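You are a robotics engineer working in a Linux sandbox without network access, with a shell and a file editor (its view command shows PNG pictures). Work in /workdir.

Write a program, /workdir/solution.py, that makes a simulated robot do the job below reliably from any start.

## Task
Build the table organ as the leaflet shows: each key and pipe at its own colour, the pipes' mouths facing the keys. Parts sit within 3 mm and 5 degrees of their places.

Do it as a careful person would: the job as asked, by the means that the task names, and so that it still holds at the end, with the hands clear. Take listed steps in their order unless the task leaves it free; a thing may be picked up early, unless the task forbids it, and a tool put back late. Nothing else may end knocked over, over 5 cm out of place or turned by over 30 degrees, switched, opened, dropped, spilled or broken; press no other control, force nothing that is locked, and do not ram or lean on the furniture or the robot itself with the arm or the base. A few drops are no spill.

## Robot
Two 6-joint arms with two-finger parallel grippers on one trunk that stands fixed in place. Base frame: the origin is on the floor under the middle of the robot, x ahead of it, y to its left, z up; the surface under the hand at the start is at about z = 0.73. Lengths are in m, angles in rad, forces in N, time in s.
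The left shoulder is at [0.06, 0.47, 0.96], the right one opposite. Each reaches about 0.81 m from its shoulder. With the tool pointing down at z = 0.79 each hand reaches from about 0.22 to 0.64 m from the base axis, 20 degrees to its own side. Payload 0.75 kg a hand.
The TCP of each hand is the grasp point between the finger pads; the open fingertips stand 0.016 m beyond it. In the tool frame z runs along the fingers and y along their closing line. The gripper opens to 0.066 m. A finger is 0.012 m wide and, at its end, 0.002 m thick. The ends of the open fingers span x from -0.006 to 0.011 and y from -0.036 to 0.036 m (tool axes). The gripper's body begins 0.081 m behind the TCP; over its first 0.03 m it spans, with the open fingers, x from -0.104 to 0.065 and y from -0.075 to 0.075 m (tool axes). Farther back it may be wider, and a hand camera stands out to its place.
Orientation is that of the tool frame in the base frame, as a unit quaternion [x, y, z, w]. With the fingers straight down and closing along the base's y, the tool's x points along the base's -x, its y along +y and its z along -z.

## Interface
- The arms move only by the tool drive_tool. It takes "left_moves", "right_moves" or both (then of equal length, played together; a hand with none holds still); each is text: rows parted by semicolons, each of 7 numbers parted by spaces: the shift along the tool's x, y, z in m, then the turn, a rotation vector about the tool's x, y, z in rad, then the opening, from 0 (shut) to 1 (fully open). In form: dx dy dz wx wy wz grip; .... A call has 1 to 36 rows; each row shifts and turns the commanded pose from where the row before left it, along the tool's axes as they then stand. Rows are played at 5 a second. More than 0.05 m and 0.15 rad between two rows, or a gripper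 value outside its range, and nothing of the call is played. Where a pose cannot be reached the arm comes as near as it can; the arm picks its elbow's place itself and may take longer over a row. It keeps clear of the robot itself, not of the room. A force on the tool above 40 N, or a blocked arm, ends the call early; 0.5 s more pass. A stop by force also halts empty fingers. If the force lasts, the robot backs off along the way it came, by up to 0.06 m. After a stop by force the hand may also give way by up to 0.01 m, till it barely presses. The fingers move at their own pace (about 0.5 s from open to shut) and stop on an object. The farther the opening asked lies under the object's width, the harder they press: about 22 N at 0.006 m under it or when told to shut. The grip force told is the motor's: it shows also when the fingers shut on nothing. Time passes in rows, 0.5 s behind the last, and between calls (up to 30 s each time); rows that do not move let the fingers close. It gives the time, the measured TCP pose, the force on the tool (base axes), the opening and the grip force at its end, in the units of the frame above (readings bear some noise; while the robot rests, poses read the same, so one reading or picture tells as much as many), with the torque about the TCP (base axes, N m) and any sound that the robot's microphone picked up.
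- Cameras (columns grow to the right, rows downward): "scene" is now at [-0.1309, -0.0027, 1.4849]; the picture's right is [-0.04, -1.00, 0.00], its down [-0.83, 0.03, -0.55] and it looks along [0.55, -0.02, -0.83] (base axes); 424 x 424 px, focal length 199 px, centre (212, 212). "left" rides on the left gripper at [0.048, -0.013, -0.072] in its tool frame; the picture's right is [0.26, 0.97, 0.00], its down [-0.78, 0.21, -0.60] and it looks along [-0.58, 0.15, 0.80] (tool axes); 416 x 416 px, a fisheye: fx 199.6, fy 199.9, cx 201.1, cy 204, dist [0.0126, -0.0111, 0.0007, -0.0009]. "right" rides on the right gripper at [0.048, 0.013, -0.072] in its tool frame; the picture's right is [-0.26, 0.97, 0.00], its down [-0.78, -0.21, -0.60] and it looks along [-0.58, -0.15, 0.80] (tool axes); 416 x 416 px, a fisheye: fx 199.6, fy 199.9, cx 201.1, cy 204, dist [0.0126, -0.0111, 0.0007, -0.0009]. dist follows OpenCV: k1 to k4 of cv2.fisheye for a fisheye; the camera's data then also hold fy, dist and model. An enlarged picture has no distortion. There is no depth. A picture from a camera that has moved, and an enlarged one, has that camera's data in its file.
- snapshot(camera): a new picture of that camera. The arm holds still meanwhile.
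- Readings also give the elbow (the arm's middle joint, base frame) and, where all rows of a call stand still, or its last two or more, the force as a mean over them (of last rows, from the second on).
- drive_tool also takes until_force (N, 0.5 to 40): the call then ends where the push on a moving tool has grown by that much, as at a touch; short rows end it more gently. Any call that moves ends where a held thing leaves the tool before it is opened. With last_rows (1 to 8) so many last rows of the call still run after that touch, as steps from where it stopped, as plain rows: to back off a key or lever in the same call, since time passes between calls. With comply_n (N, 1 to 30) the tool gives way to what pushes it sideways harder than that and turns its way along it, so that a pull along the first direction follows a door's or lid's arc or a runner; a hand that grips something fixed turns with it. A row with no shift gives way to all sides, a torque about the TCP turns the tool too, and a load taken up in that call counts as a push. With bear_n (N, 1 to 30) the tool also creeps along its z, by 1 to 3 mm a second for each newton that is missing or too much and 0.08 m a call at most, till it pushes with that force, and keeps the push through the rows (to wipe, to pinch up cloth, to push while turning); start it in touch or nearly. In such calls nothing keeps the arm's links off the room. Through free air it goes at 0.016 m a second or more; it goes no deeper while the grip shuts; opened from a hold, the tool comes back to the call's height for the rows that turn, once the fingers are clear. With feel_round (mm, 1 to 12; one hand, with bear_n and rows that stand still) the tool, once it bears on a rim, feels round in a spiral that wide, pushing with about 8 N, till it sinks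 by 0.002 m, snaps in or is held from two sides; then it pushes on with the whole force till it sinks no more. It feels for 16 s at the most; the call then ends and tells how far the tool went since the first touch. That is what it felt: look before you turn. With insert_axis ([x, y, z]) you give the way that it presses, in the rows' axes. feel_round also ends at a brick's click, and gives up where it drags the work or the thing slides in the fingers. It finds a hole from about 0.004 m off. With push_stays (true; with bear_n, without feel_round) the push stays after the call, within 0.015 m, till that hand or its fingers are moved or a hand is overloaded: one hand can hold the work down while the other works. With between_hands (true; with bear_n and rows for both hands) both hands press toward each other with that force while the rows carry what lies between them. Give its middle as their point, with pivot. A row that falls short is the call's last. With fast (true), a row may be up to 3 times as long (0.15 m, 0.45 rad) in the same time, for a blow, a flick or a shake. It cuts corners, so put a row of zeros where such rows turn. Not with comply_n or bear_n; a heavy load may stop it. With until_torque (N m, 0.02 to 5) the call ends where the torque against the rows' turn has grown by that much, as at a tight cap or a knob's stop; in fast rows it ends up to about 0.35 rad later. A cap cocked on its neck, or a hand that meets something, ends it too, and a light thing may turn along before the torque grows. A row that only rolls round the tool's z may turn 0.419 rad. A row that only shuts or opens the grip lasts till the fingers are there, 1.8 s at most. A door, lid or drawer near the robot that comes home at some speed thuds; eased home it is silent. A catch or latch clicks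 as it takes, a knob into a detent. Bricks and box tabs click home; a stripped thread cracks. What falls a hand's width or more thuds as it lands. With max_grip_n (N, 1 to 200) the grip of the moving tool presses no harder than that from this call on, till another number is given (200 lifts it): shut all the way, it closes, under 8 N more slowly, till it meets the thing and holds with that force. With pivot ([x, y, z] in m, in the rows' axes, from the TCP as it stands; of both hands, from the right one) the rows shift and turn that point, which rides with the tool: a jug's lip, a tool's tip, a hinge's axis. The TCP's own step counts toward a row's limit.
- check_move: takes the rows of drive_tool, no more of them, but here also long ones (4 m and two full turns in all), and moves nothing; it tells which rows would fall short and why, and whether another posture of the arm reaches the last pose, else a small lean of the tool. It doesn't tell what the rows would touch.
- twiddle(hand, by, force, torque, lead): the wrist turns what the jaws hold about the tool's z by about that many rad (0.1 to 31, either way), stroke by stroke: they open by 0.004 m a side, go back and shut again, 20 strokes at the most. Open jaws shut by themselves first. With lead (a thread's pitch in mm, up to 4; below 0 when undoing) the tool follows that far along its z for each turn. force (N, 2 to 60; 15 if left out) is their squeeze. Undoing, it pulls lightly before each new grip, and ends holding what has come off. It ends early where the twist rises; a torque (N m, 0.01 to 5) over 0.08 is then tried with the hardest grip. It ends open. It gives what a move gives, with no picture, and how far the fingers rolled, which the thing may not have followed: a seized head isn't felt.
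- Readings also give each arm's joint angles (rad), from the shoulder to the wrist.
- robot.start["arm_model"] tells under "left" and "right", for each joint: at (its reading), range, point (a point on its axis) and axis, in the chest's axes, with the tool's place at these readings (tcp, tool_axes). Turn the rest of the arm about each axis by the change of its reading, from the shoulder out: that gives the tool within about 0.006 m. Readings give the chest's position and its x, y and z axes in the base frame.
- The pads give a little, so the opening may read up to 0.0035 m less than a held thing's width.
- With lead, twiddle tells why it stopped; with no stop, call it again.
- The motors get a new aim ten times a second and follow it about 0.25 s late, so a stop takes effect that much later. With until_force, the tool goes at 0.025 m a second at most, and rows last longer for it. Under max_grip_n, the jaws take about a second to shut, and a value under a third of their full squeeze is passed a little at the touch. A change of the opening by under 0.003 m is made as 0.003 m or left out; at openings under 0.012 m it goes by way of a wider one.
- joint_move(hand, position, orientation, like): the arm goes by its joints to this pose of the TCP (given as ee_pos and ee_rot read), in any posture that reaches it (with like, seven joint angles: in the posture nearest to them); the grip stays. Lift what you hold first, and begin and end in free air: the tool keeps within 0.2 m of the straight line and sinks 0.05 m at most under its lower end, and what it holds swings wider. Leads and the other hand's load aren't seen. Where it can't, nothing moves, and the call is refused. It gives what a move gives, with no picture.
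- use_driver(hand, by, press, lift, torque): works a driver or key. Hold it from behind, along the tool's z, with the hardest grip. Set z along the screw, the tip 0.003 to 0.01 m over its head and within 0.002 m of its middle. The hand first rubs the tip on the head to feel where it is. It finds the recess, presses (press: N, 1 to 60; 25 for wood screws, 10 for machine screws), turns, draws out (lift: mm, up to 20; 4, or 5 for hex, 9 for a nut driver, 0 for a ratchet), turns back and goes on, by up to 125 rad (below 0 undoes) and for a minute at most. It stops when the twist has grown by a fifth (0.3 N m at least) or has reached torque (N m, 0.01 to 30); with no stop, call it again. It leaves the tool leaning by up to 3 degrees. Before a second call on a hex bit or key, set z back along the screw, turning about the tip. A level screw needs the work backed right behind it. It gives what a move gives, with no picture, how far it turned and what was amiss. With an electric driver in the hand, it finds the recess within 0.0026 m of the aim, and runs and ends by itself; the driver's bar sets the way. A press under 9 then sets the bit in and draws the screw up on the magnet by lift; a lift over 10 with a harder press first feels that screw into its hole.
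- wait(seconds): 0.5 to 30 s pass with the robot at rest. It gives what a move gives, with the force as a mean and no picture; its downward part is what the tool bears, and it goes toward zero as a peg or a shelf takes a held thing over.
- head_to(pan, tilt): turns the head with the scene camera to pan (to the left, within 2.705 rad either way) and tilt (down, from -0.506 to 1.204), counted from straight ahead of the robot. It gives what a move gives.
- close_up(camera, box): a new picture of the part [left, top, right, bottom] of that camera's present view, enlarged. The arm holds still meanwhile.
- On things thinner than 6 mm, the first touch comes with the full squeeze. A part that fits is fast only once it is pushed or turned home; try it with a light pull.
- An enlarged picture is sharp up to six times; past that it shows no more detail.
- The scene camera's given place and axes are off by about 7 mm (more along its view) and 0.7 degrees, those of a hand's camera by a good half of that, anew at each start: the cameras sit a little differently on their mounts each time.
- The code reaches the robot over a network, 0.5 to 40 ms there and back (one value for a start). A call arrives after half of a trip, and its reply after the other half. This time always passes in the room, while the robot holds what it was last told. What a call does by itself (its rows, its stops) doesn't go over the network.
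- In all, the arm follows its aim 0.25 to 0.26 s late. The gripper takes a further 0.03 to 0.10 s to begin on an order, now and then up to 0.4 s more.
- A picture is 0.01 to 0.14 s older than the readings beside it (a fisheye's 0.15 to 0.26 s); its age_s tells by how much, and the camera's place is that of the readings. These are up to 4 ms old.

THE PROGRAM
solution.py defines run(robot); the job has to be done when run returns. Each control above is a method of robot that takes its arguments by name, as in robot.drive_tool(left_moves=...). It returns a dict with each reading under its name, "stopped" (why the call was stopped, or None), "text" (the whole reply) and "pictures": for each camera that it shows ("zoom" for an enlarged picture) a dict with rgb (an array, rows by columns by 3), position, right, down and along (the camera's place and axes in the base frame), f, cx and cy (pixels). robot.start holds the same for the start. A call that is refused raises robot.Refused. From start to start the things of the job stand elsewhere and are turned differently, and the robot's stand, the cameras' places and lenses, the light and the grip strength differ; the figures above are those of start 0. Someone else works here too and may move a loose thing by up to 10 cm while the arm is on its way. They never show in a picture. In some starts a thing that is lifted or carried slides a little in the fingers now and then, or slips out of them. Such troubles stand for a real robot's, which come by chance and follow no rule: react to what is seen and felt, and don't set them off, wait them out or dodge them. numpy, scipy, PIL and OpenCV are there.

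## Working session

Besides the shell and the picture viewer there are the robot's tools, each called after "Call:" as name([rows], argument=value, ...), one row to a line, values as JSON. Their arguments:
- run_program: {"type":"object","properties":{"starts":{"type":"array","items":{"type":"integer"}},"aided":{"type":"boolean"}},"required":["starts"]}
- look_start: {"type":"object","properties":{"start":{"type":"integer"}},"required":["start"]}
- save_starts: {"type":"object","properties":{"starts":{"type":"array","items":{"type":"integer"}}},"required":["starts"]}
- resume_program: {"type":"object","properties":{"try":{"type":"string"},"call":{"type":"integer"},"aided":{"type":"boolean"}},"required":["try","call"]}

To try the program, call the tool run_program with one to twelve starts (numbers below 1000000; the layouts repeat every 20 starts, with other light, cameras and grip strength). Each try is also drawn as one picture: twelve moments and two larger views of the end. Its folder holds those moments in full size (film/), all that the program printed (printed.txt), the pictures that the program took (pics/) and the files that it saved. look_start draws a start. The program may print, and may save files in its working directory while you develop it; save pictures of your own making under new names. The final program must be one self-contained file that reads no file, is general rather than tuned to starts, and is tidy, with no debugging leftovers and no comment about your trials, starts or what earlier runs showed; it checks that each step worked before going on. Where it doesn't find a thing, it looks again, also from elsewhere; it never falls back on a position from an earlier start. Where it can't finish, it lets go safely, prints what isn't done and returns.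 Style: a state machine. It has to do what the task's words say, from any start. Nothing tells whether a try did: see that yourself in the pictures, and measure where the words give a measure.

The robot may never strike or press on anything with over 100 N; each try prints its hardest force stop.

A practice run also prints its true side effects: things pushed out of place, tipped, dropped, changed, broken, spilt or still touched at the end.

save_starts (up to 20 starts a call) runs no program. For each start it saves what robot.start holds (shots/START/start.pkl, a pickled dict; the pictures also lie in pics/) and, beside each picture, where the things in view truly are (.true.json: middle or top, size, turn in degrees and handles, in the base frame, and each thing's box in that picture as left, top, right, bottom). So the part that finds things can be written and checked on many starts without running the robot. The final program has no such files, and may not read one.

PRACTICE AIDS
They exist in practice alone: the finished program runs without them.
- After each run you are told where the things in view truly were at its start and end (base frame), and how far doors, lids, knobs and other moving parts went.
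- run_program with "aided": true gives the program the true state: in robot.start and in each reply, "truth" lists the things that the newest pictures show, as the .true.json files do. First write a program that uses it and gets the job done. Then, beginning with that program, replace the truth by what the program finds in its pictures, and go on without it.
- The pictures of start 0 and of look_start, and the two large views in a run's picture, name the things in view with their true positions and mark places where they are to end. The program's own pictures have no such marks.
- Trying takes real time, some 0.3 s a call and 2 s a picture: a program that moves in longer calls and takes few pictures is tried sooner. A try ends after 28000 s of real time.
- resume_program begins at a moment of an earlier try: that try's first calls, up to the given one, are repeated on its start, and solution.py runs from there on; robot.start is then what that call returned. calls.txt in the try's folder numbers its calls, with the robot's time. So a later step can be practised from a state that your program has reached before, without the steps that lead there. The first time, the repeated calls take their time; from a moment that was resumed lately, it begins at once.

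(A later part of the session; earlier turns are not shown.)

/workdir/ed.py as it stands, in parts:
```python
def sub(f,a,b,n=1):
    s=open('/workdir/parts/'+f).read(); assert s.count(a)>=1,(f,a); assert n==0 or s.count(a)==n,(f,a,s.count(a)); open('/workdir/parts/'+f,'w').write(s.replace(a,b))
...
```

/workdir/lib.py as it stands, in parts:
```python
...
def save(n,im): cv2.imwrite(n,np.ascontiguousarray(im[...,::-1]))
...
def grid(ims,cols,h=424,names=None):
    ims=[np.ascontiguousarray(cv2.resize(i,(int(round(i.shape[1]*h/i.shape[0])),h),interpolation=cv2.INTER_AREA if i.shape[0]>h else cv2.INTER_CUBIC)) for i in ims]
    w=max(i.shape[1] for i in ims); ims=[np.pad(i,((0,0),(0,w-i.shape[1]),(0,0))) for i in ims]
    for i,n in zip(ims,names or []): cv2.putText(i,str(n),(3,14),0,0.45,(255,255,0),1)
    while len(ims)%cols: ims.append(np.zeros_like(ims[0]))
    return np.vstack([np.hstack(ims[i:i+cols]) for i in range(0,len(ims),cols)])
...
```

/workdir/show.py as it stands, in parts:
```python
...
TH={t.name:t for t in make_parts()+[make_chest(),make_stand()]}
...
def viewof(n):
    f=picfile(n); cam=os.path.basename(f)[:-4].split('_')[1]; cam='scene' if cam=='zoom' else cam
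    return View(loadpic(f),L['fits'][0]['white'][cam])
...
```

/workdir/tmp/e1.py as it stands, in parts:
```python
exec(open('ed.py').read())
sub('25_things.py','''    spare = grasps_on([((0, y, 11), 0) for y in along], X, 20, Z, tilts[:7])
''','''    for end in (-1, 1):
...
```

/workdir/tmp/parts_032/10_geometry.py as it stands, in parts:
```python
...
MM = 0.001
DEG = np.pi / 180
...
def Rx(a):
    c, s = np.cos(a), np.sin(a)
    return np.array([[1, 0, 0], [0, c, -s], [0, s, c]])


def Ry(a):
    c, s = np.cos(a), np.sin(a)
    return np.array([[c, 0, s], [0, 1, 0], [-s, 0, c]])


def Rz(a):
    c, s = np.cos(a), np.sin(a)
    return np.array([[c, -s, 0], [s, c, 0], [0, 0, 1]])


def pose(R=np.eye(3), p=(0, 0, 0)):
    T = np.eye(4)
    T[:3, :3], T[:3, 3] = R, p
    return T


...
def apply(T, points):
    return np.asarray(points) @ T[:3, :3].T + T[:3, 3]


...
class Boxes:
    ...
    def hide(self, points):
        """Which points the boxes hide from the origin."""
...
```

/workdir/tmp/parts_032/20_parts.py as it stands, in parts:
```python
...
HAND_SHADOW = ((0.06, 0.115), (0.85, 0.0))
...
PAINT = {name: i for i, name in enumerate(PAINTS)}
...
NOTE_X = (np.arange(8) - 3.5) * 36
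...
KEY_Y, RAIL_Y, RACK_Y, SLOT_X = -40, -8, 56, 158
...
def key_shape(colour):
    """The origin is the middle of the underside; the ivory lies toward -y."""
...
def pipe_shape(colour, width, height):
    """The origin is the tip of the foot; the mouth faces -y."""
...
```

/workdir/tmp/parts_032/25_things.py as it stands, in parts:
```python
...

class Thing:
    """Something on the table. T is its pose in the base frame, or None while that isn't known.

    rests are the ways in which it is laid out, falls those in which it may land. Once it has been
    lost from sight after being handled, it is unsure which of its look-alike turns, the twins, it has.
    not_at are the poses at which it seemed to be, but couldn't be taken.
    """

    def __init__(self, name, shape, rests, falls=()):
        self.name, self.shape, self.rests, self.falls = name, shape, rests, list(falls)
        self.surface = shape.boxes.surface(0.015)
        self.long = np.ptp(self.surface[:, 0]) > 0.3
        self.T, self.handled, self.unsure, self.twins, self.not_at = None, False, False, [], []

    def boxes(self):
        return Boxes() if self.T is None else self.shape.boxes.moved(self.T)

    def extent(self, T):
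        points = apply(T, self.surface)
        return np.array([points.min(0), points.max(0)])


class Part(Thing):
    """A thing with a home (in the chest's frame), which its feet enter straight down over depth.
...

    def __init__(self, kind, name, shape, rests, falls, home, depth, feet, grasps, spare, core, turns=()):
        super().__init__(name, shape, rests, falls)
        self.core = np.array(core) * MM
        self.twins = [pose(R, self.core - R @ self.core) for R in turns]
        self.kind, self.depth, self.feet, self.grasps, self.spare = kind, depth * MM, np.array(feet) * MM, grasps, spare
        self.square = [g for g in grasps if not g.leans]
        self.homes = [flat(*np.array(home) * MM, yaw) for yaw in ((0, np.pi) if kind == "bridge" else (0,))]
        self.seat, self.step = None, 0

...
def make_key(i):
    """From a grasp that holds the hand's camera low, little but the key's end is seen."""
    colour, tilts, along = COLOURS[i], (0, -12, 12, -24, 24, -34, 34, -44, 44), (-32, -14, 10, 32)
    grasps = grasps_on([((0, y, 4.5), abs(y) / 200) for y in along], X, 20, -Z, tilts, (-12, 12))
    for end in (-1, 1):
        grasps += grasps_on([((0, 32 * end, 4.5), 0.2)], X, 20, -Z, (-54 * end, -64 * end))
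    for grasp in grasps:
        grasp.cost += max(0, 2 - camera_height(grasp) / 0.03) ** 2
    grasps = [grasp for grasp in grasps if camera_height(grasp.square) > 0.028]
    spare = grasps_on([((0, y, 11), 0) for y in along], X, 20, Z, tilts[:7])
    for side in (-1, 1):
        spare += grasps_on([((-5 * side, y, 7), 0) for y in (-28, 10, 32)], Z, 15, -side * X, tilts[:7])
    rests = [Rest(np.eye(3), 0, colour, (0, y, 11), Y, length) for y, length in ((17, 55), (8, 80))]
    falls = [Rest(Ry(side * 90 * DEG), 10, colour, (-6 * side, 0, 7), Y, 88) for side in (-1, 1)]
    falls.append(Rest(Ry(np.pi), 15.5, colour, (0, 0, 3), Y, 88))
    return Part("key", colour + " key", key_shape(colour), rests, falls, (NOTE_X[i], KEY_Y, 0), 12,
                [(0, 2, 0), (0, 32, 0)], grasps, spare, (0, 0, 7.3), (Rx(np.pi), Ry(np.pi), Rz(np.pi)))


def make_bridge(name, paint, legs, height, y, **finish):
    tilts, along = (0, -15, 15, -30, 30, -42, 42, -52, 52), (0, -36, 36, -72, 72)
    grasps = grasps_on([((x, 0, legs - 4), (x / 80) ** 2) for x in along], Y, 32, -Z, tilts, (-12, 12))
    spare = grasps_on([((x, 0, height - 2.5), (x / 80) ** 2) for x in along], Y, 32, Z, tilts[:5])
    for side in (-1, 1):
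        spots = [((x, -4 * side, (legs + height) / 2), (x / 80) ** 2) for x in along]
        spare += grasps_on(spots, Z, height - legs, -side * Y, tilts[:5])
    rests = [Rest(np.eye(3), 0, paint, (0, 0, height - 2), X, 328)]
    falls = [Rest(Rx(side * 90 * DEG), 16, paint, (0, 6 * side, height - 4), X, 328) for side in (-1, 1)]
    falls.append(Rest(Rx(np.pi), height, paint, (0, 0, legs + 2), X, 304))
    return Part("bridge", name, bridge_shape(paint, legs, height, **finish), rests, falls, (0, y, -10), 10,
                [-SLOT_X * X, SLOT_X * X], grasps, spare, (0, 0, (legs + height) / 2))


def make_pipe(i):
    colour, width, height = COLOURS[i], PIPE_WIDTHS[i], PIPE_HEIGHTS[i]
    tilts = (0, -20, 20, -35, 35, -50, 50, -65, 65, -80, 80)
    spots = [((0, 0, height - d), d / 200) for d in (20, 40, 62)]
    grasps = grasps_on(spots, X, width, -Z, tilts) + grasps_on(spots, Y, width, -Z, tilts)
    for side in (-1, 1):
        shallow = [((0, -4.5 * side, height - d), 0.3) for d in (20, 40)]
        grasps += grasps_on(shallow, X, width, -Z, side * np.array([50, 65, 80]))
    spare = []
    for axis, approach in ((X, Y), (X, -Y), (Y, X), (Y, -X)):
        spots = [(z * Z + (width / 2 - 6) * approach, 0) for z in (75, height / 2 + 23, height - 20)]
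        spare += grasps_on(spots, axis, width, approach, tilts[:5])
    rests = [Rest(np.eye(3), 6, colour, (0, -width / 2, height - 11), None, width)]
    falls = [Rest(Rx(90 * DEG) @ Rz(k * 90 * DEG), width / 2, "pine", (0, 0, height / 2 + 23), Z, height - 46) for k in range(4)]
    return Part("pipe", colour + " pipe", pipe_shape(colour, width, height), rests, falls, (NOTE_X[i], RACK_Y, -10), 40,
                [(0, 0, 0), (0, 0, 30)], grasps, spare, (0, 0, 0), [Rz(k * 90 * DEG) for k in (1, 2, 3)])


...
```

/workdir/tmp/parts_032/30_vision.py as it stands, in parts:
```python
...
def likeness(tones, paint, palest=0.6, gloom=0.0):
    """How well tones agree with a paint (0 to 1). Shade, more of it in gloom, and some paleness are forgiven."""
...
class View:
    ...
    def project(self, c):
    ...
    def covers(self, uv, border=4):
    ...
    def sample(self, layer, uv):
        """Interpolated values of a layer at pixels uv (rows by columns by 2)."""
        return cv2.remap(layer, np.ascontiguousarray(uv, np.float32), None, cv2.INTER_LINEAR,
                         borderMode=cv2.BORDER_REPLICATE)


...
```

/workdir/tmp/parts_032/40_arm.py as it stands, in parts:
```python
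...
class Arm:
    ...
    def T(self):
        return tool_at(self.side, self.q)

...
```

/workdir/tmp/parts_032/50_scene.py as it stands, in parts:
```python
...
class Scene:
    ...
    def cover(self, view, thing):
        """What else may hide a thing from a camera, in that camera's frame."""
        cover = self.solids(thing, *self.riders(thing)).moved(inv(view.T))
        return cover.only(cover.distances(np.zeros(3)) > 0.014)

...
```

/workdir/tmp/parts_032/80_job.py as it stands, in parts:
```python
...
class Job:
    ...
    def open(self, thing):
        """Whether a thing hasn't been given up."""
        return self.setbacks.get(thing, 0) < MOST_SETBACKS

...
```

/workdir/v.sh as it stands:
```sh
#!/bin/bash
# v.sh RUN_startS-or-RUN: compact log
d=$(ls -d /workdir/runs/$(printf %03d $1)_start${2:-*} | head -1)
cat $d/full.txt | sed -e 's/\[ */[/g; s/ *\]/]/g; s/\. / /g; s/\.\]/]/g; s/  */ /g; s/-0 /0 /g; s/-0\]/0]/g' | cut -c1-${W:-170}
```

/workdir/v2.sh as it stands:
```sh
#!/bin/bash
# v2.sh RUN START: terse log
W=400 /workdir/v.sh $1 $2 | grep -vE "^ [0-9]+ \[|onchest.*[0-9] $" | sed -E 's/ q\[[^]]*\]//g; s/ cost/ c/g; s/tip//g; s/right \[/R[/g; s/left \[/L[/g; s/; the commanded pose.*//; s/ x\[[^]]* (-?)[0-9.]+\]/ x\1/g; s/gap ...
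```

View /workdir/tmp/show.png

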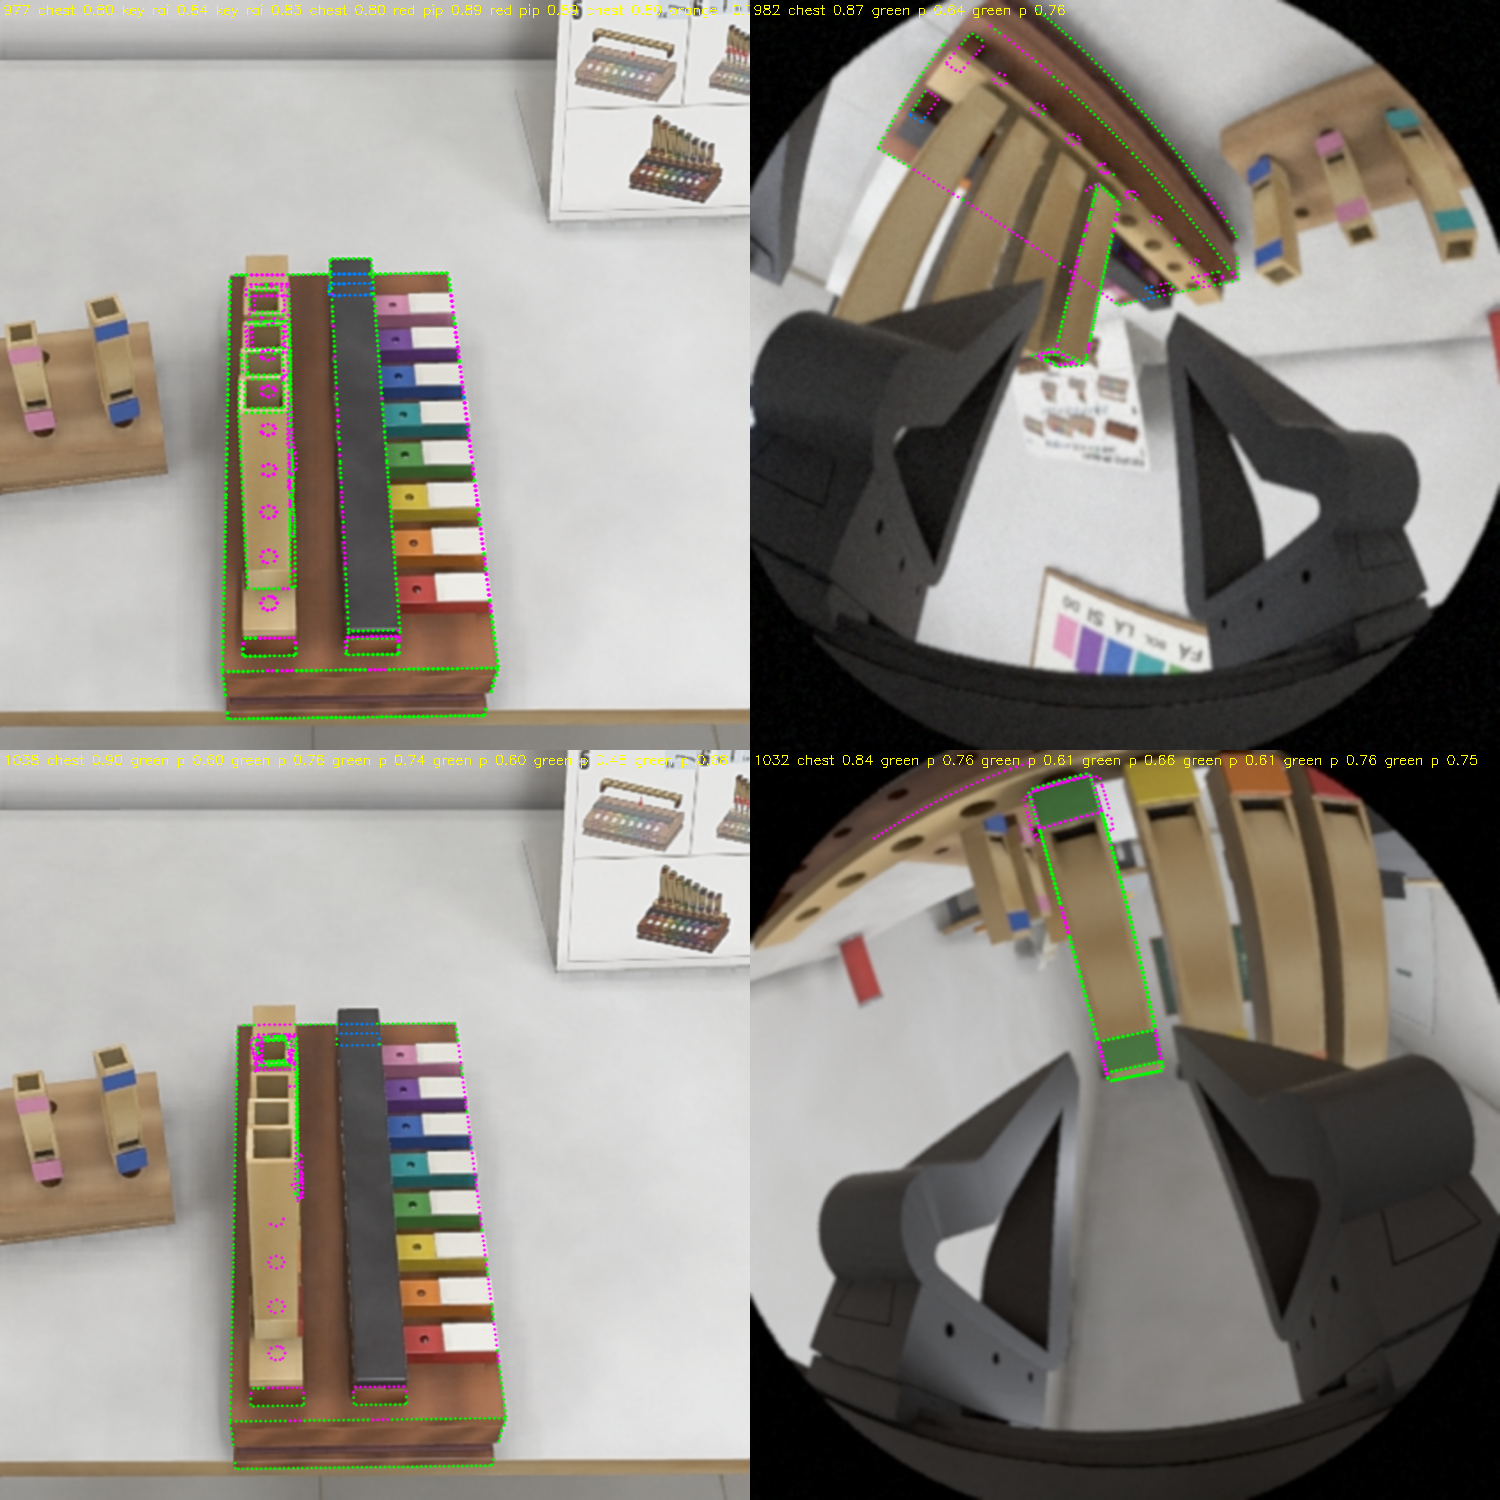

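```bash
cd /workdir && cat > t41.py <<'P'
import glob,re,collections,numpy as np
S=collections.defaultdict(list)
for d in sorted(glob.glob('runs/03[0-2]_start*')):
    calls={int(l.split()[0]):l.split()[-1] for l in open(d+'/calls.txt') if l.split() and l.split()[0].isdigit()}
    lay=int(d.split('start')[1])%20
    for l in open(d+'/full.txt'):
        m=re.match(r'\s+onchest (\d+) (\w+ \w+) (None|\[.*\]) (\S+)/(\d+) (\S+)/(\d+) ?(BAD)?',l)
        if not m: continue
        kind=m[2].split()[-1]; cam='head' if calls[int(m[1])]=='close_up' else 'hand'
        sc=max(float(m[4])*int(m[5]),float(m[6])*int(m[7]))
        S[(kind,cam,lay if lay in(0,9,14,18) and cam=='head' and kind=='pipe' else -1)].append((sc,bool(m[8])))
for k in sorted(S):
    a=np.array(S[k]); print(k,len(a),'score pct',np.percentile(a[:,0],[2,10,25,50,90]).round(0),'bad',int(a[:,1].sum()),np.sort(a[a[:,1]>0,0]).round(0).astype(int).tolist()[:40])
P
python t41.py; ./v2.sh 32 120 | awk '/pink key/{p=1} p' | head -60 | cut -c1-150
```

```text
('key', 'hand', -1) 278 score pct [ 57.  91. 106. 113. 128.] bad 1 [105]
('key', 'head', -1) 457 score pct [35. 43. 51. 62. 74.] bad 0 []
('pipe', 'hand', -1) 334 score pct [ 40.  74.  88. 102. 129.] bad 43 [2, 35, 40, 40, 41, 42, 47, 51, 54, 65, 66, 66, 68, 71, 72, 73, 75, 80, 83, 87, 90, 92, 92, 92, 94, 98, 99, 101, 103, 105, 109, 109, 112, 113, 114, 114, 115, 122, 122, 123]
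('pipe', 'head', -1) 391 score pct [48. 55. 65. 78. 99.] bad 32 [43, 65, 65, 66, 68, 68, 69, 73, 76, 76, 78, 80, 81, 83, 83, 84, 84, 85, 86, 87, 87, 90, 92, 93, 94, 94, 94, 101, 106, 106, 112, 121]
('pipe', 'head', 0) 61 score pct [43. 49. 60. 69. 99.] bad 28 [8, 43, 43, 48, 49, 50, 50, 51, 52, 52, 54, 54, 55, 60, 62, 64, 64, 67, 67, 69, 70, 77, 79, 81, 83, 83, 112, 125]
('pipe', 'head', 9) 41 score pct [ 21.  31.  36.  43. 103.] bad 12 [21, 23, 31, 35, 39, 39, 40, 42, 43, 45, 46, 58]
('pipe', 'head', 14) 24 score pct [24. 35. 40. 58. 78.] bad 2 [42, 66]
('pipe', 'head', 18) 40 score pct [27. 31. 33. 49. 64.] bad 3 [49, 59, 85]
('rack', 'hand', -1) 35 score pct [275. 334. 380. 405. 434.] bad 0 []
('rack', 'head', -1) 36 score pct [190. 242. 270. 274. 281.] bad 0 []
('rail', 'hand', -1) 40 score pct [ 25. 108. 147. 172. 201.] bad 21 [23, 151, 162, 166, 167, 170, 172, 172, 173, 184, 189, 189, 191, 193, 193, 193, 196, 199, 200, 201, 204]
('rail', 'head', -1) 187 score pct [ 33. 108. 137. 175. 204.] bad 4 [5, 10, 10, 22]
[435 411s] pink key: R[0 -14 6] z[0 0.2 -1] x g16 c0.07
 closed [454] w19.0
 STOPPED 455 drive_tool stopped in row 8 (right hand): the held thing left the tool
Setback: the right arm was stopped: stopped in row 8 (right hand): the held thing left the tool
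 nofit 465 pink key 0.31 21
 nofit 465 pink key 0.31 21
 found 465 pink key [480 -229 740] [-74 0 90] 1.00
survey [465] missing [] chest [498.67 -25.83] 87.6
[468 443s] pink key: R[4 -28 7] z[1 0.2 0] x g11 c0.13
 TWIN 476 pink key [0 180 0] ['0.59/54', '0.87/55', '0.74/67', '0.82/47']
 closed [481] w15.1
 TWIN 484 pink key [0 0 180] ['0.84/80', '0.83/74', '0.58/56', '0.94/88']
 next [484] 
Setback: the pink key can't be taken to its place as it is held.
 set down [490] [479.3 -255.11 805.17]
survey [496] missing [] chest [498.66 -25.82] 87.6
[499 476s] pink key: R[5 -28 7] z[1 0 0] x g16 c0.00
 TWIN 506 pink key [180 0 0] ['0.57/50', '0.83/71', '0.72/64', '0.73/64']
 closed [515] w13.5
 next [518] 
Setback: the pink key can't be taken to its place as it is held.
 set down [527] [438.34 -279.31 801.72]
survey [535] missing [] chest [498.66 -25.82] 87.6
[538 517s] pink key: R[5 -28 7] z[1 0 0] x g16 c0.00
 nofit 549 pink key 0.49 82
 closed [554] w15.1
 next [557] R[5 -28 7] z[1 0 0] x g14 c0.06 | L[0 32 6] z[0 -0.2 -1] x g14 c0.00
 TWIN 561 pink key [0 180 0] ['0.81/125', '0.67/121', '0.84/152', '0.76/138']
Setback: the left arm can't reach there.
 next [563] R[-5 -28 8] z[-1 0 0] x g14 c0.08 | L[0 32 7] z[0 -0.4 -0.9] x g14 c0.00
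 REFUSED 565 
 TWIN 569 pink key [180 0 0] ['0.69/112', '0.72/131', '0.61/101', '0.55/103']
Setback: the left arm can't reach there.
 REFUSED 572 
 REFUSED 574 
 set down [582] [345.51 -259.42 802.13]
survey [590] missing [] chest [498.66 -25.83] 87.6
[594 578s] key rail: R[-36 0 24] z[0.3 0 -1] x g16 c0.14
 closed [609] w31.2
 next [613] R[-36 0 24] z[0.3 0 -1] x g5 c2.17
 onchest 657 key rail [4.5 -1.4 4.6 0 -0.4 -0.1] 0.61/127 0.96/197 BAD
[667 640s] pipe rack: R[-36 0 31] z[-0.5 0 -0.9] x g16 c0.20
 closed [688] w31.2
 next [692] R[-35 0 30] z[-0.5 0 -0.9] x g14 c1.01
[730 710s] red pipe: L[0 0 152] z[0 0.8 -0.6] x g16 c0.41
 closed [744] w24.7
 next [747] L[0 1 152] z[0 0.8 -0.6] x g14 c0.31 | R[0 0 193] z[0 -0.6 -0.8] x- g14 c0.00
 closed [768] w25.0
 next [776] R[0 -1 193] z[0 -0.6 -0.8] x- g14 c0.58
[803 799s] orange pipe: L[0 0 173] z[0 0 -1] x g16 c0.05
 closed [822] w23.9
 next [825] L[0 -1 173] z[0 0 -1] x g14 c0.16 | R[0 7 75] z[0 1 0] x- g14 c0.00
 closed [847] w24.2
 next [857] R[0 7 75] z[0 1 0] x- g14 c0.31 | L[0 0 178] z[-0.9 0 -0.4] x g14 c0.00
 closed [877] w23.9
 next [884] L[0 0 177] z[-0.9 0 -0.4] x g14 c0.88
[913 918s] yellow pipe: L[0 0 158] z[0 0 -1] x g16 c0.05
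 closed [933] w23.1
 next [936] L[0 0 158] z[0 0 -1] x g14 c0.01 | R[0 6 75] z[0 1 0] x g14 c0.00
 REFUSED 938 
```

```bash
cd /workdir && cat > t42.py <<'P'
import sys
sys.argv=[sys.argv[0]]+sys.argv[1:]
exec(open('show.py').read().split("if __name__")[0])
ims=[];names=[]
for n in map(int,sys.argv[2].split(',')):
    v=viewof(n); F=[f for f in L['fits'] if f['pic']==n and sys.argv[3] in f['name']]
    f=F[-1]; uv=v.project(apply(f['T'],TH[f['name']].surface)); c=uv.mean(0); r=max(30,np.abs(uv-c).max()*1.3)
    im=np.asarray(v.picture['rgb']); M=np.array([[250/r,0,250-c[0]*250/r],[0,250/r,250-c[1]*250/r]])
    ims.append(cv2.warpAffine(im,M,(500,500),flags=cv2.INTER_CUBIC)); names.append('%d '%n+' '.join('%.2f/%d'%(f['share'],f['found']) for f in F[:5]))
save('tmp/show.png',grid(ims,3,500,names))
P
python t42.py 32.120 465,476,484,506,549,561 'pink key'; grep -n "def key_shape" -A22 parts/20_parts.py; grep -n "PAINTS" -A18 parts/15_build.py | head -50
```

```text
144:def key_shape(colour):
145-    """The origin is the middle of the underside; the ivory lies toward -y."""
146-    s = Shape()
147-    s.block((-10, -44, 0), (10, 44, 14), colour, omit=("+z",))
148-    s.block((-10, -44.8, 14), (10, -10, 16), "ivory", omit=("-z", "+y"), left=colour, right=colour, front=colour)
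149-    s.seam((-10, -10, 16), (10, -10, 16), Z, -Y, "ivory", colour)
150-    for side in (-1, 1):
151-        s.edge((10 * side, -10, 14), (10 * side, 44, 14), ((Z, -side * X, colour), (side * X, -Z, colour)))
152-    s.edge((-10, 44, 14), (10, 44, 14), ((Z, -Y, colour), (Y, -Z, colour)))
153-    for y in (2, 32):
154-        s.ring((0, y, 14), 5.7, "dark", colour)
155-    return s.done()
156-
157-
158-def bridge_shape(paint, legs, height, hole=0, rounding=0.0):
159-    """The rail or the rack: a bar along x on two feet. The origin lies midway between their soles."""
160-    s = Shape()
161-    s.block(np.array([-164, -16, legs]) + rounding, np.array([164, 16, height]) - rounding, paint)
162-    for x in (-SLOT_X, SLOT_X):
163-        s.block((x - 6, -16, 0.5), (x + 6, 16, legs), "teak", omit=("+z",))
164-    for x in NOTE_X if hole else ():
165-        s.ring((x, 0, height), hole, paint, paint, through=True)
166-    return s.done()
```

View /workdir/tmp/show.png

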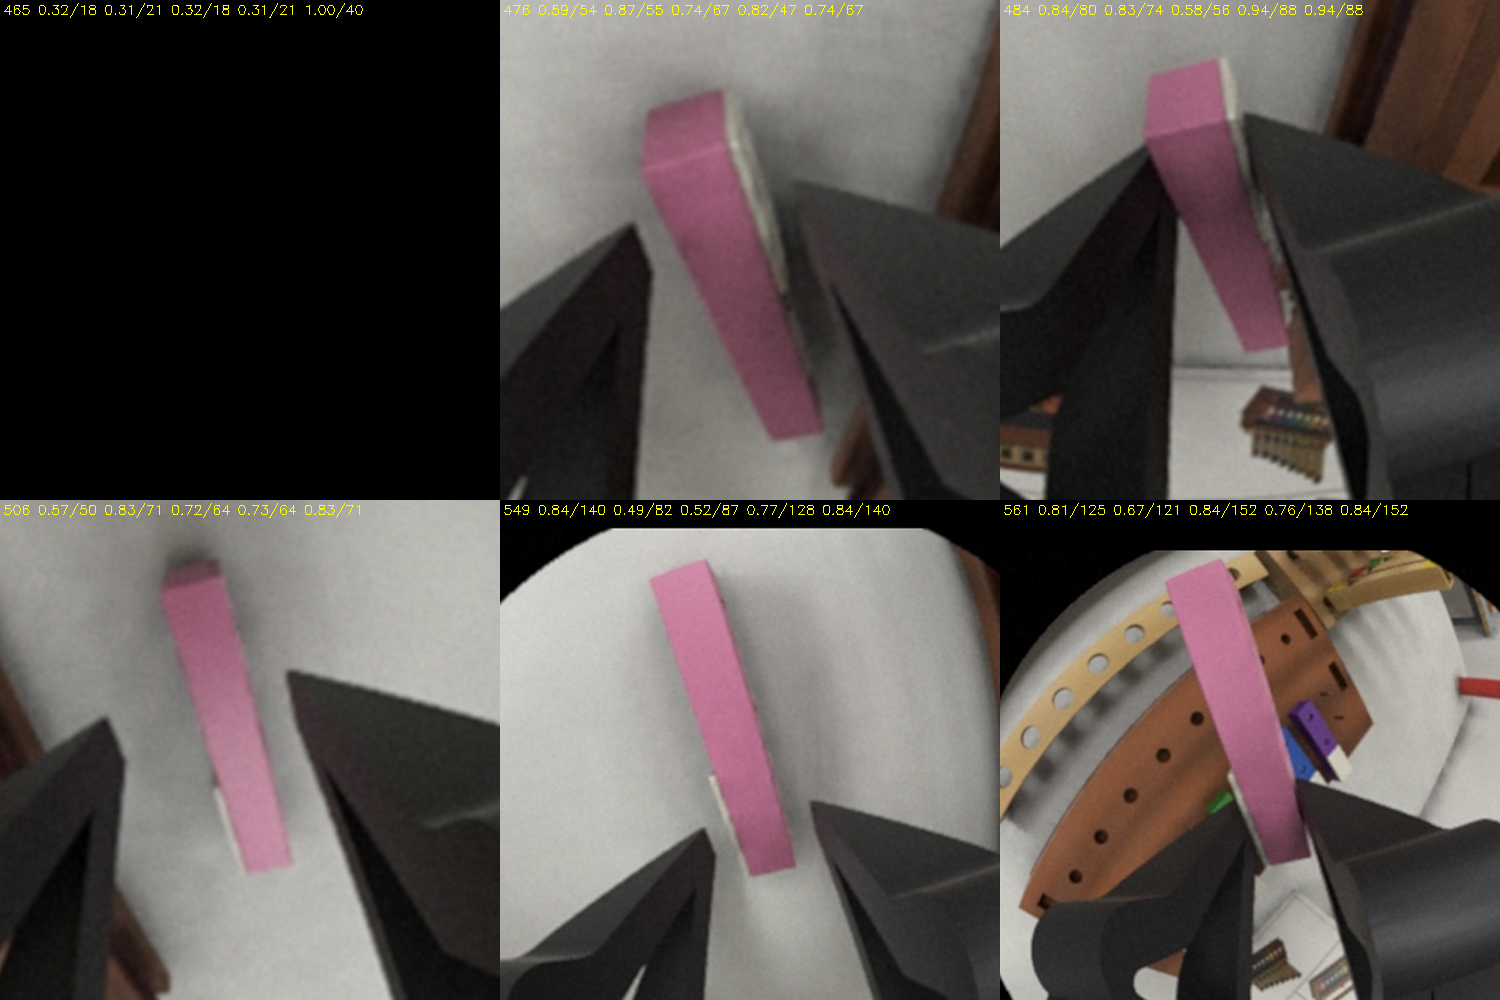

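```bash
cd /workdir && cat parts/15_build.py; sed -n 1,40p parts/20_parts.py; sed -n 168,193p parts/20_parts.py
```

```text
# ---------------------------------------------------------------- the robot's build

TABLE = 0.73
SIDES = {"left": -1.0, "right": 1.0}
JOINTS = [0, 1, 3, 4, 5, 6]
LOWEST = np.array([-1.2, -1.3, 0.52, -2.85, -1.65, -2.85])
HIGHEST = np.array([2.2, 1.14, 2.7, 2.85, 2.0, 2.85])
RESERVE = np.array([0.2, 0.055, 0.2, 0.15, 0.13, 0.15])
UPPER_ARM, FOREARM, HAND = np.array([0.06, 0, 0.3]), 0.3, 0.2
DOWN = np.diag([-1.0, 1.0, -1.0])
FULL_OPENING = 66 * MM
FINGERTIP = np.array([3.8, 0, 16]) * MM
CAMERA_MOUNTS = {
    "left": pose(Rotation.from_rotvec([-0.5437, -0.4184, 1.2642]).as_matrix(), np.array([48.3, -12.8, -72.5]) * MM),
    "right": pose(Rotation.from_rotvec([-0.4476, -0.5823, 1.7596]).as_matrix(), np.array([48.3, 12.8, -72.5]) * MM),
}
HAND_BODY = Boxes.of(*MM * np.array([
    [(-21, -75, -107), (21, 75, -81)], [(21, -32, -108), (65, 32, -81)], [(42, -22, -81), (58, 22, -73)],
    [(-50, -38, -145), (25, 38, -107)], [(-122, -25, -145), (-50, 25, -99)], [(-28, -38, -232), (28, 38, -145)]]))
HAND_POINTS = HAND_BODY.surface(0.024)
LIMB_RADIUS = 0.042


def shoulder_of(side):
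    return np.array([0.06, -0.47 * SIDES[side], 0.96])


def chain(side, q):
    """The elbow, the wrist and the tool's pose at the joint angles q."""
    s = SIDES[side]
    base = Rz(s * q[0])
    forearm = base @ Ry(q[1] + q[2])
    elbow = shoulder_of(side) + base @ Ry(q[1]) @ UPPER_ARM
    wrist = elbow + FOREARM * forearm[:, 2]
    R = forearm @ Rz(s * q[3]) @ Ry(q[4]) @ Rz(s * q[5])
    return elbow, wrist, pose(R, wrist + HAND * R[:, 2])


def tool_at(side, q):
    return chain(side, q)[2]


def outreach(q):
    """How far the wrist is ahead of the first joint's axis. On that axis, a pose doesn't tell the joint's angle."""
    return (Ry(q[1]) @ UPPER_ARM)[0] + FOREARM * np.sin(q[1] + q[2])


def postures(side, T):
    """Joint angles for the tool pose T with the elbow up, for both ways to turn the wrist."""
    s, upper = SIDES[side], np.linalg.norm(UPPER_ARM)
    w = T[:3, 3] - HAND * T[:3, 2] - shoulder_of(side)
    span = np.sqrt(w @ w)
    if not 0.05 < span < upper + FOREARM:
        return []
    heading, slope = np.arctan2(w[1], w[0]), np.arccos(w[2] / span)
    lift = slope - np.arccos((upper ** 2 + span ** 2 - FOREARM ** 2) / (2 * upper * span))
    lift -= np.arctan2(UPPER_ARM[0], UPPER_ARM[2])
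    reach = slope + np.arccos((FOREARM ** 2 + span ** 2 - upper ** 2) / (2 * FOREARM * span))
    M = (Rz(heading) @ Ry(reach)).T @ T[:3, :3]
    bend = np.arccos(min(max(M[2, 2], -1), 1))
    return [np.array([s * heading, lift, reach - lift, s * np.arctan2(g * M[1, 2], g * M[0, 2]), g * bend,
                      s * np.arctan2(g * M[2, 1], -g * M[2, 0])]) for g in (1, -1)]


def finger_section(depth):
    """A finger's extent in x and, from its tip's inner face, in y, at a depth behind the tip (mm)."""
    return max(-1.5 - 0.38 * depth, -30), 9 + 0.22 * depth + 9 * (depth > 50), 0.09 * depth, min(2.8 + 0.41 * depth, 27)


FINGER_DEPTHS = np.array([0, 4, 8, 13, 18, 24, 31, 40, 50, 60, 72, 84, 97])


def finger_points(opening):
    """Points on the surface of both fingers, in the tool frame."""
    return np.vstack([(FINGER_SURFACE + Y * opening / 2) * (1, side, 1) for side in (-1, 1)])


def finger_track(opening, length):
    """The fingers' points, and those that their tips pass on the way in."""
    points = finger_points(opening)
    tips = points[points[:, 2] > 0.011]
    return np.vstack([points] + [tips - Z * back for back in np.linspace(0, length, 6)[1:]])


def finger_boxes(opening):
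    ends = FINGER_SLICES + Y * opening / 2
    return Boxes.of(*ends, *ends * (1, -1, 1))


def finger_model():
    points, slices = [], []
    for near, far in zip(FINGER_DEPTHS, FINGER_DEPTHS[1:]):
        x0, x1, y0, y1 = finger_section(near)
        points += [(x, y, 16 - near) for x in (x0, (x0 + x1) / 2, x1) for y in (y0, y1)]
        x0, x1, y0, y1 = finger_section((near + far) / 2)
        slices.append([(x0, y0, 16 - far), (x1, y1, 16 - near)])
    return np.array(points) * MM, np.array(slices) * MM


FINGER_SURFACE, FINGER_SLICES = finger_model()
# ---------------------------------------------------------------- the parts

PIXEL_ORIGIN = 0.5
FISHEYE_RIM = 1.02
HAND_SHADOW = ((0.06, 0.115), (0.85, 0.0))
EDGE_STEP = 1.0 * MM
EDGE_NOISE = 0.5
EDGE_RUN = 45

# Colour in percent of the table's white; its range in the two colour ratios, in shade and in glare.
VIVID = (0.13, 0.18, 0.55, 0.25)
PAINTS = {
    "red": ((85, 29, 27), VIVID), "orange": ((103, 57, 24), VIVID), "yellow": ((99, 86, 26), VIVID),
    "green": ((38, 74, 34), VIVID), "teal": ((22, 66, 68), (0.2, 0.16, 0.55, 0.25)),
    "blue": ((26, 43, 83), VIVID), "purple": ((55, 34, 75), VIVID), "pink": ((100, 62, 80), VIVID),
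    "ivory": ((108, 106, 102), (0.07, 0.1, 0.55, 0.25)),
    "teak": ((66, 42, 30), (0.14, 0.18, 0.45, 0.3)),
    "pine": ((90, 76, 51), (0.08, 0.12, 0.5, 0.3)),
    "oak": ((68, 53, 37), (0.07, 0.1, 0.35, 0.2)),
    "grey": ((85, 85, 85), (0.06, 0.1, 0.4, 0.12)),
    "black": ((22, 22, 23), (0.2, 0.18, 1.0, 0.5)),
    "hole": ((24, 13, 7), (0.5, 0.6, 1.5, 0.6)),
    "dark": ((22, 21, 20), (1.5, 1.5, 1.5, 0.6)),
    "bore": ((48, 39, 23), (0.15, 0.25, 0.9, 0.35)),
}
PAINT = {name: i for i, name in enumerate(PAINTS)}
BLACK = PAINT["black"]
COLOURS = list(PAINTS)[:8]


class Shape:
    """A part's solid boxes and its edges, each with the two faces that meet in it. Built in mm."""

    def __init__(self):
        self.rows, self.boxes = [], Boxes()

    def edge(self, a, b, faces, smooth=False):
        """faces: for each side its normal, its direction away from the edge, and its paint."""
        a, b = np.array(a) * MM, np.array(b) * MM
        length = np.linalg.norm(b - a)

def pipe_shape(colour, width, height):
    """The origin is the tip of the foot; the mouth faces -y."""
    s, w = Shape(), width / 2
    s.block((-w, -w, 46), (w, w, height), "pine")
    s.block((-w + 0.3, -w - 3, 47), (w - 0.3, -w, 65), colour, omit=("+y",))
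    s.patch((0, 0, height), (w - 3) * X, (w - 3) * Y, "bore", "pine")
    for z, toward in ((height - 18, Z), (height - 4, -Z)):
        s.seam((-w, -w, z), (w, -w, z), -Y, toward, colour, "pine")
    s.rod(14.8, 18, 46, "teak")
    s.rod(10, 1.5, 10.5, "teak")
    s.solid((-3.4, -3.4, 0), (3.4, 3.4, 18))
    s.solid((-5, -5, 18), (5, 5, 46))
    return s.done()


def finger_outline(opening):
    """The fingers' straight edges that their own camera sees, in the tool frame."""
    s, facing = Shape(), np.array([0.6, 0, -0.8])
    for side in (-1, 1):
        tip, corner, root, outer, flank = (
            np.array([(8.75, 0, 16.2), (-0.95, 0, 16.2), (-24.13, 6.47, -48), (8.6, 2.85, 16.2), (14.94, 15.19, -14)])
            + Y * opening / MM / 2) * (1, side, 1)
        for a, b, inward in ((tip, corner, side * Y), (corner, root, side * Y), (outer, flank, -side * Y - Z)):
            s.edge(a, b, ((facing, inward, "black"), (-facing, inward, "black")))
    return s.done()
```

```bash
cd /workdir && ./v.sh 32 120 | grep -E "onchest.*pipe .*BAD|Setback|straightened" | tail -22 | cut -c1-120; echo; ./v.sh 31 100 | grep -E "onchest.*pipe .*BAD" | head -12 | cut -c1-120; ls -d runs/03[0-2]_start{0,20,40,60,80,100,120} 2>/dev/null
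```

```text
Setback: the right arm was stopped: stopped in row 8 (right hand): the held thing left the tool; the commanded pose is n
Setback: the pink key can't be taken to its place as it is held.
Setback: the pink key can't be taken to its place as it is held.
Setback: the left arm can't reach there.
Setback: the left arm can't reach there.

 onchest 914 red pipe [-1.2 -0.1 3.2 3.9 9.3 -6.5] 0.46/77 0.87/132 BAD
 onchest 920 red pipe [-0.7 0.5 0.8 4.1 10.2 -5.3] 0.13/12 0.79/103 BAD
 onchest 974 red pipe [-1.4 0.1 1.8 3.8 10 -5.8] 0.44/64 0.67/98 BAD
 onchest 981 red pipe [-0.8 0.5 0.6 4.2 10.2 -5.8] 0.13/15 0.80/104 BAD
 onchest 1029 red pipe [0.1 -0.6 0.8 -10.4 -2.1 1.4] 0.16/21 0.92/95 BAD
 onchest 1035 red pipe [-0.1 -1.9 -1.1 -10.3 -2.3 1.8] 0.39/53 0.95/118 BAD
 onchest 1082 red pipe [-0.9 0.5 0.7 2.7 -9.4 1.5] 0.17/17 0.99/72 BAD
 onchest 1088 red pipe [0.9 -0.6 -0.3 2.8 -9.9 2.1] 0.20/18 0.93/134 BAD
 onchest 1255 orange pipe [-0.3 1.2 -0.4 6.5 -9.8 3.8] 0.29/38 0.82/110 BAD
 onchest 1261 orange pipe [-0.3 -0.8 7.2 -0.5 -8.3 2.6] 0.09/10 0.88/94 BAD
 onchest 1424 orange pipe [-0.7 -3 0.9 -0.3 1.7 179.7] 0.18/10 0.15/9 BAD
 onchest 1430 orange pipe [-0.7 -3 0.9 -0.3 1.7 179.7] 0.22/25 0.25/31 BAD
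runs/031_start100
runs/032_start120
```

```bash
cd /workdir && cat > e40.py <<'P'
exec(open('ed.py').read())
sub('25_things.py','''class Thing:
    """Something on the table. T is its pose in the base frame, or None while that isn't known.

    rests are the ways in which it is laid out, falls those in which it may land. Once it has been
    lost from sight after being handled, it is unsure which of its look-alike turns, the twins, it has.
    not_at are the poses at which it seemed to be, but couldn't be taken.
    """
''','''class Front:
    """The face that tells a part from its look-alike turns: points on it (mm) have a paint where other faces are plain."""

    def __init__(self, points, normal, paint, plain):
        self.points, self.normal, self.paint, self.plain = np.array(list(points)) * MM, normal, PAINT[paint], PAINT[plain]

    def facing(self, T):
        """How squarely a camera looks at each point, with the part at T in its frame."""
        rays = apply(T, self.points)
        return -rays @ T[:3, :3] @ self.normal / np.linalg.norm(rays, axis=1)

    def support(self, view, T, cover):
        """From 1 where a picture shows the paint at all the points, to -1 where it shows them plain."""
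        uv = view.project(apply(T, self.points))
        tones, seen = view.sample(view.tones, uv[None])[0], (self.facing(T) > 0.25) & view.covers(uv) & ~cover.hide(apply(T, self.points))
        gloom = np.interp(np.linalg.norm(apply(T, self.points), axis=1), *HAND_SHADOW)
        return np.mean(seen * (likeness(tones, self.paint, gloom=gloom) - likeness(tones, self.plain, gloom=gloom)))


class Thing:
    """Something on the table. T is its pose in the base frame, or None while that isn't known.

    rests are the ways in which it is laid out, falls those in which it may land. Once it has been lost
    from sight after being handled, it may lie in any of its look-alike turns, the twins, and support
    tells how much speaks for each. not_at are the poses at which it seemed to be, but couldn't be taken.
    """
''')
sub('25_things.py','''        self.T, self.handled, self.unsure, self.twins, self.not_at = None, False, False, [], []
''','''        self.T, self.handled, self.twins, self.support, self.not_at = None, False, [np.eye(4)], np.ones(1), []

    @property
    def unsure(self):
        return len(self.twins) > 1 and self.support.max() < SURE
''')
sub('25_things.py','''grasps, spare, core, turns=()):''','''grasps, spare, core, front, turns=()):''')
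sub('25_things.py','''        self.core = np.array(core) * MM
        self.twins = [pose(R, self.core - R @ self.core) for R in turns]
''','''        self.core, self.front = np.array(core) * MM, front
        self.twins += [pose(R, self.core - R @ self.core) for R in turns]
''')
sub('25_things.py','''    return Part("key", colour + " key", key_shape(colour), rests, falls, (NOTE_X[i], KEY_Y, 0), 12,
                [(0, 2, 0), (0, 32, 0)], grasps, spare, (0, 0, 7.3), (Rx(np.pi), Ry(np.pi), Rz(np.pi)))''','''    front = Front(product((-5, 0, 5), range(-38, -15, 5), [16]), Z, "ivory", colour)
    return Part("key", colour + " key", key_shape(colour), rests, falls, (NOTE_X[i], KEY_Y, 0), 12,
                [(0, 2, 0), (0, 32, 0)], grasps, spare, (0, 0, 7.3), front, (Rx(np.pi), Ry(np.pi), Rz(np.pi)))''')
sub('25_things.py','''grasps, spare, (0, 0, (legs + height) / 2))''','''grasps, spare, (0, 0, (legs + height) / 2), Front([height * Z], Z, paint, paint))''')
sub('25_things.py','''    return Part("pipe", colour + " pipe", pipe_shape(colour, width, height), rests, falls, (NOTE_X[i], RACK_Y, -10), 40,
                [(0, 0, 0), (0, 0, 30)], grasps, spare, (0, 0, 0), [Rz(k * 90 * DEG) for k in (1, 2, 3)])''','''    front = Front(product((-4, 0, 4), [-width / 2], (53, 59, height - 13, height - 9)), -Y, colour, "pine")
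    return Part("pipe", colour + " pipe", pipe_shape(colour, width, height), rests, falls, (NOTE_X[i], RACK_Y, -10), 40,
                [(0, 0, 0), (0, 0, 30)], grasps, spare, (0, 0, 0), front, [Rz(k * 90 * DEG) for k in (1, 2, 3)])''')
P
head -12 parts/25_things.py; cat lib.py | head -30; grep -n "def hide" -A14 parts/10_geometry.py
```

```text
class Grasp:
    """A tool pose in a part's frame, the part's width between the fingers, and how awkward the hold is.

    A grasp that leans off the part's faces holds it askew, somewhere between itself and the grasp square.
    """

    def __init__(self, T, width, cost=0.0):
        self.T, self.width, self.cost, self.square = T, width, cost, self
        self.body = apply(T, -0.1 * Z)

    @property
    def leans(self):
import numpy as np, cv2, pickle, json, glob, time, sys
from scipy.spatial.transform import Rotation
for _f in sorted(glob.glob('/workdir/parts/*.py')):
    exec(compile(open(_f).read(),_f,'exec'))
np.set_printoptions(suppress=True,linewidth=200)
J6=[0,1,3,4,5,6]
def loadpic(p):
    d=json.load(open(p[:-4]+'.json')); d['rgb']=cv2.imread(p)[...,::-1].copy(); return d
def save(n,im): cv2.imwrite(n,np.ascontiguousarray(im[...,::-1]))
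def rgb8(v,g=1.0): return (255*np.clip(v.image*0.8,0,1)**g).astype(np.uint8)
def grid(ims,cols,h=424,names=None):
    ims=[np.ascontiguousarray(cv2.resize(i,(int(round(i.shape[1]*h/i.shape[0])),h),interpolation=cv2.INTER_AREA if i.shape[0]>h else cv2.INTER_CUBIC)) for i in ims]
    w=max(i.shape[1] for i in ims); ims=[np.pad(i,((0,0),(0,w-i.shape[1]),(0,0))) for i in ims]
    for i,n in zip(ims,names or []): cv2.putText(i,str(n),(3,14),0,0.45,(255,255,0),1)
    while len(ims)%cols: ims.append(np.zeros_like(ims[0]))
    return np.vstack([np.hstack(ims[i:i+cols]) for i in range(0,len(ims),cols)])
def rectify(v,M,xr,yr,res,z=0,g=1.0):
    Xg,Yg=np.meshgrid(np.arange(xr[0],xr[1],res),np.arange(yr[1],yr[0],-res))
    uv=v.project(apply(M,np.stack([Xg,Yg,np.full_like(Xg,z)],-1))).astype(np.float32)
    return cv2.remap(rgb8(v,g),uv[...,0],uv[...,1],cv2.INTER_CUBIC)
def ruled(im,xr,yr,res,step=10):
    im=np.ascontiguousarray(im); o=im.copy()
    for x in range(int(np.ceil(xr[0]*1e3/step))*step,int(xr[1]*1e3),step):
        u=int(round((x/1e3-xr[0])/res)); cv2.line(o,(u,0),(u,im.shape[0]),(0,255,255))
        if x%(2*step)==0: cv2.putText(im,str(x),(u-10,12),0,0.38,(0,0,255)); cv2.putText(o,str(x),(u-10,12),0,0.38,(0,0,255))
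    for y in range(int(np.ceil(yr[0]*1e3/step))*step,int(yr[1]*1e3),step):
        u=int(round((yr[1]-y/1e3)/res)); cv2.line(o,(0,u),(im.shape[1],u),(0,255,255))
        if y%(2*step)==0: cv2.putText(im,str(y),(2,u+3),0,0.38,(0,0,255)); cv2.putText(o,str(y),(2,u+3),0,0.38,(0,0,255))
    return (im*0.8+o*0.2).astype(np.uint8)
def rr(v,M,xr,yr,res,step=10,g=1.0):
155:    def hide(self, points):
156-        """Which points the boxes hide from the origin."""
157-        if not len(self.T):
158-            return np.zeros(len(points), bool)
159-        eye = self.local(np.zeros((1, 3)))
160-        ray = self.local(points) - eye
161-        ray[np.abs(ray) < 1e-9] = 1e-9
162-        a, b = (-self.half[:, None] - eye) / ray, (self.half[:, None] - eye) / ray
163-        enter, leave = np.minimum(a, b).max(2), np.maximum(a, b).min(2)
164-        return ((enter < leave) & (enter < 1) & (leave > 0)).any(0)
165-
166-    def surface(self, step):
167-        """Points on the boxes' faces."""
168-        out = []
169-        for T, half in zip(self.T, self.half):
```

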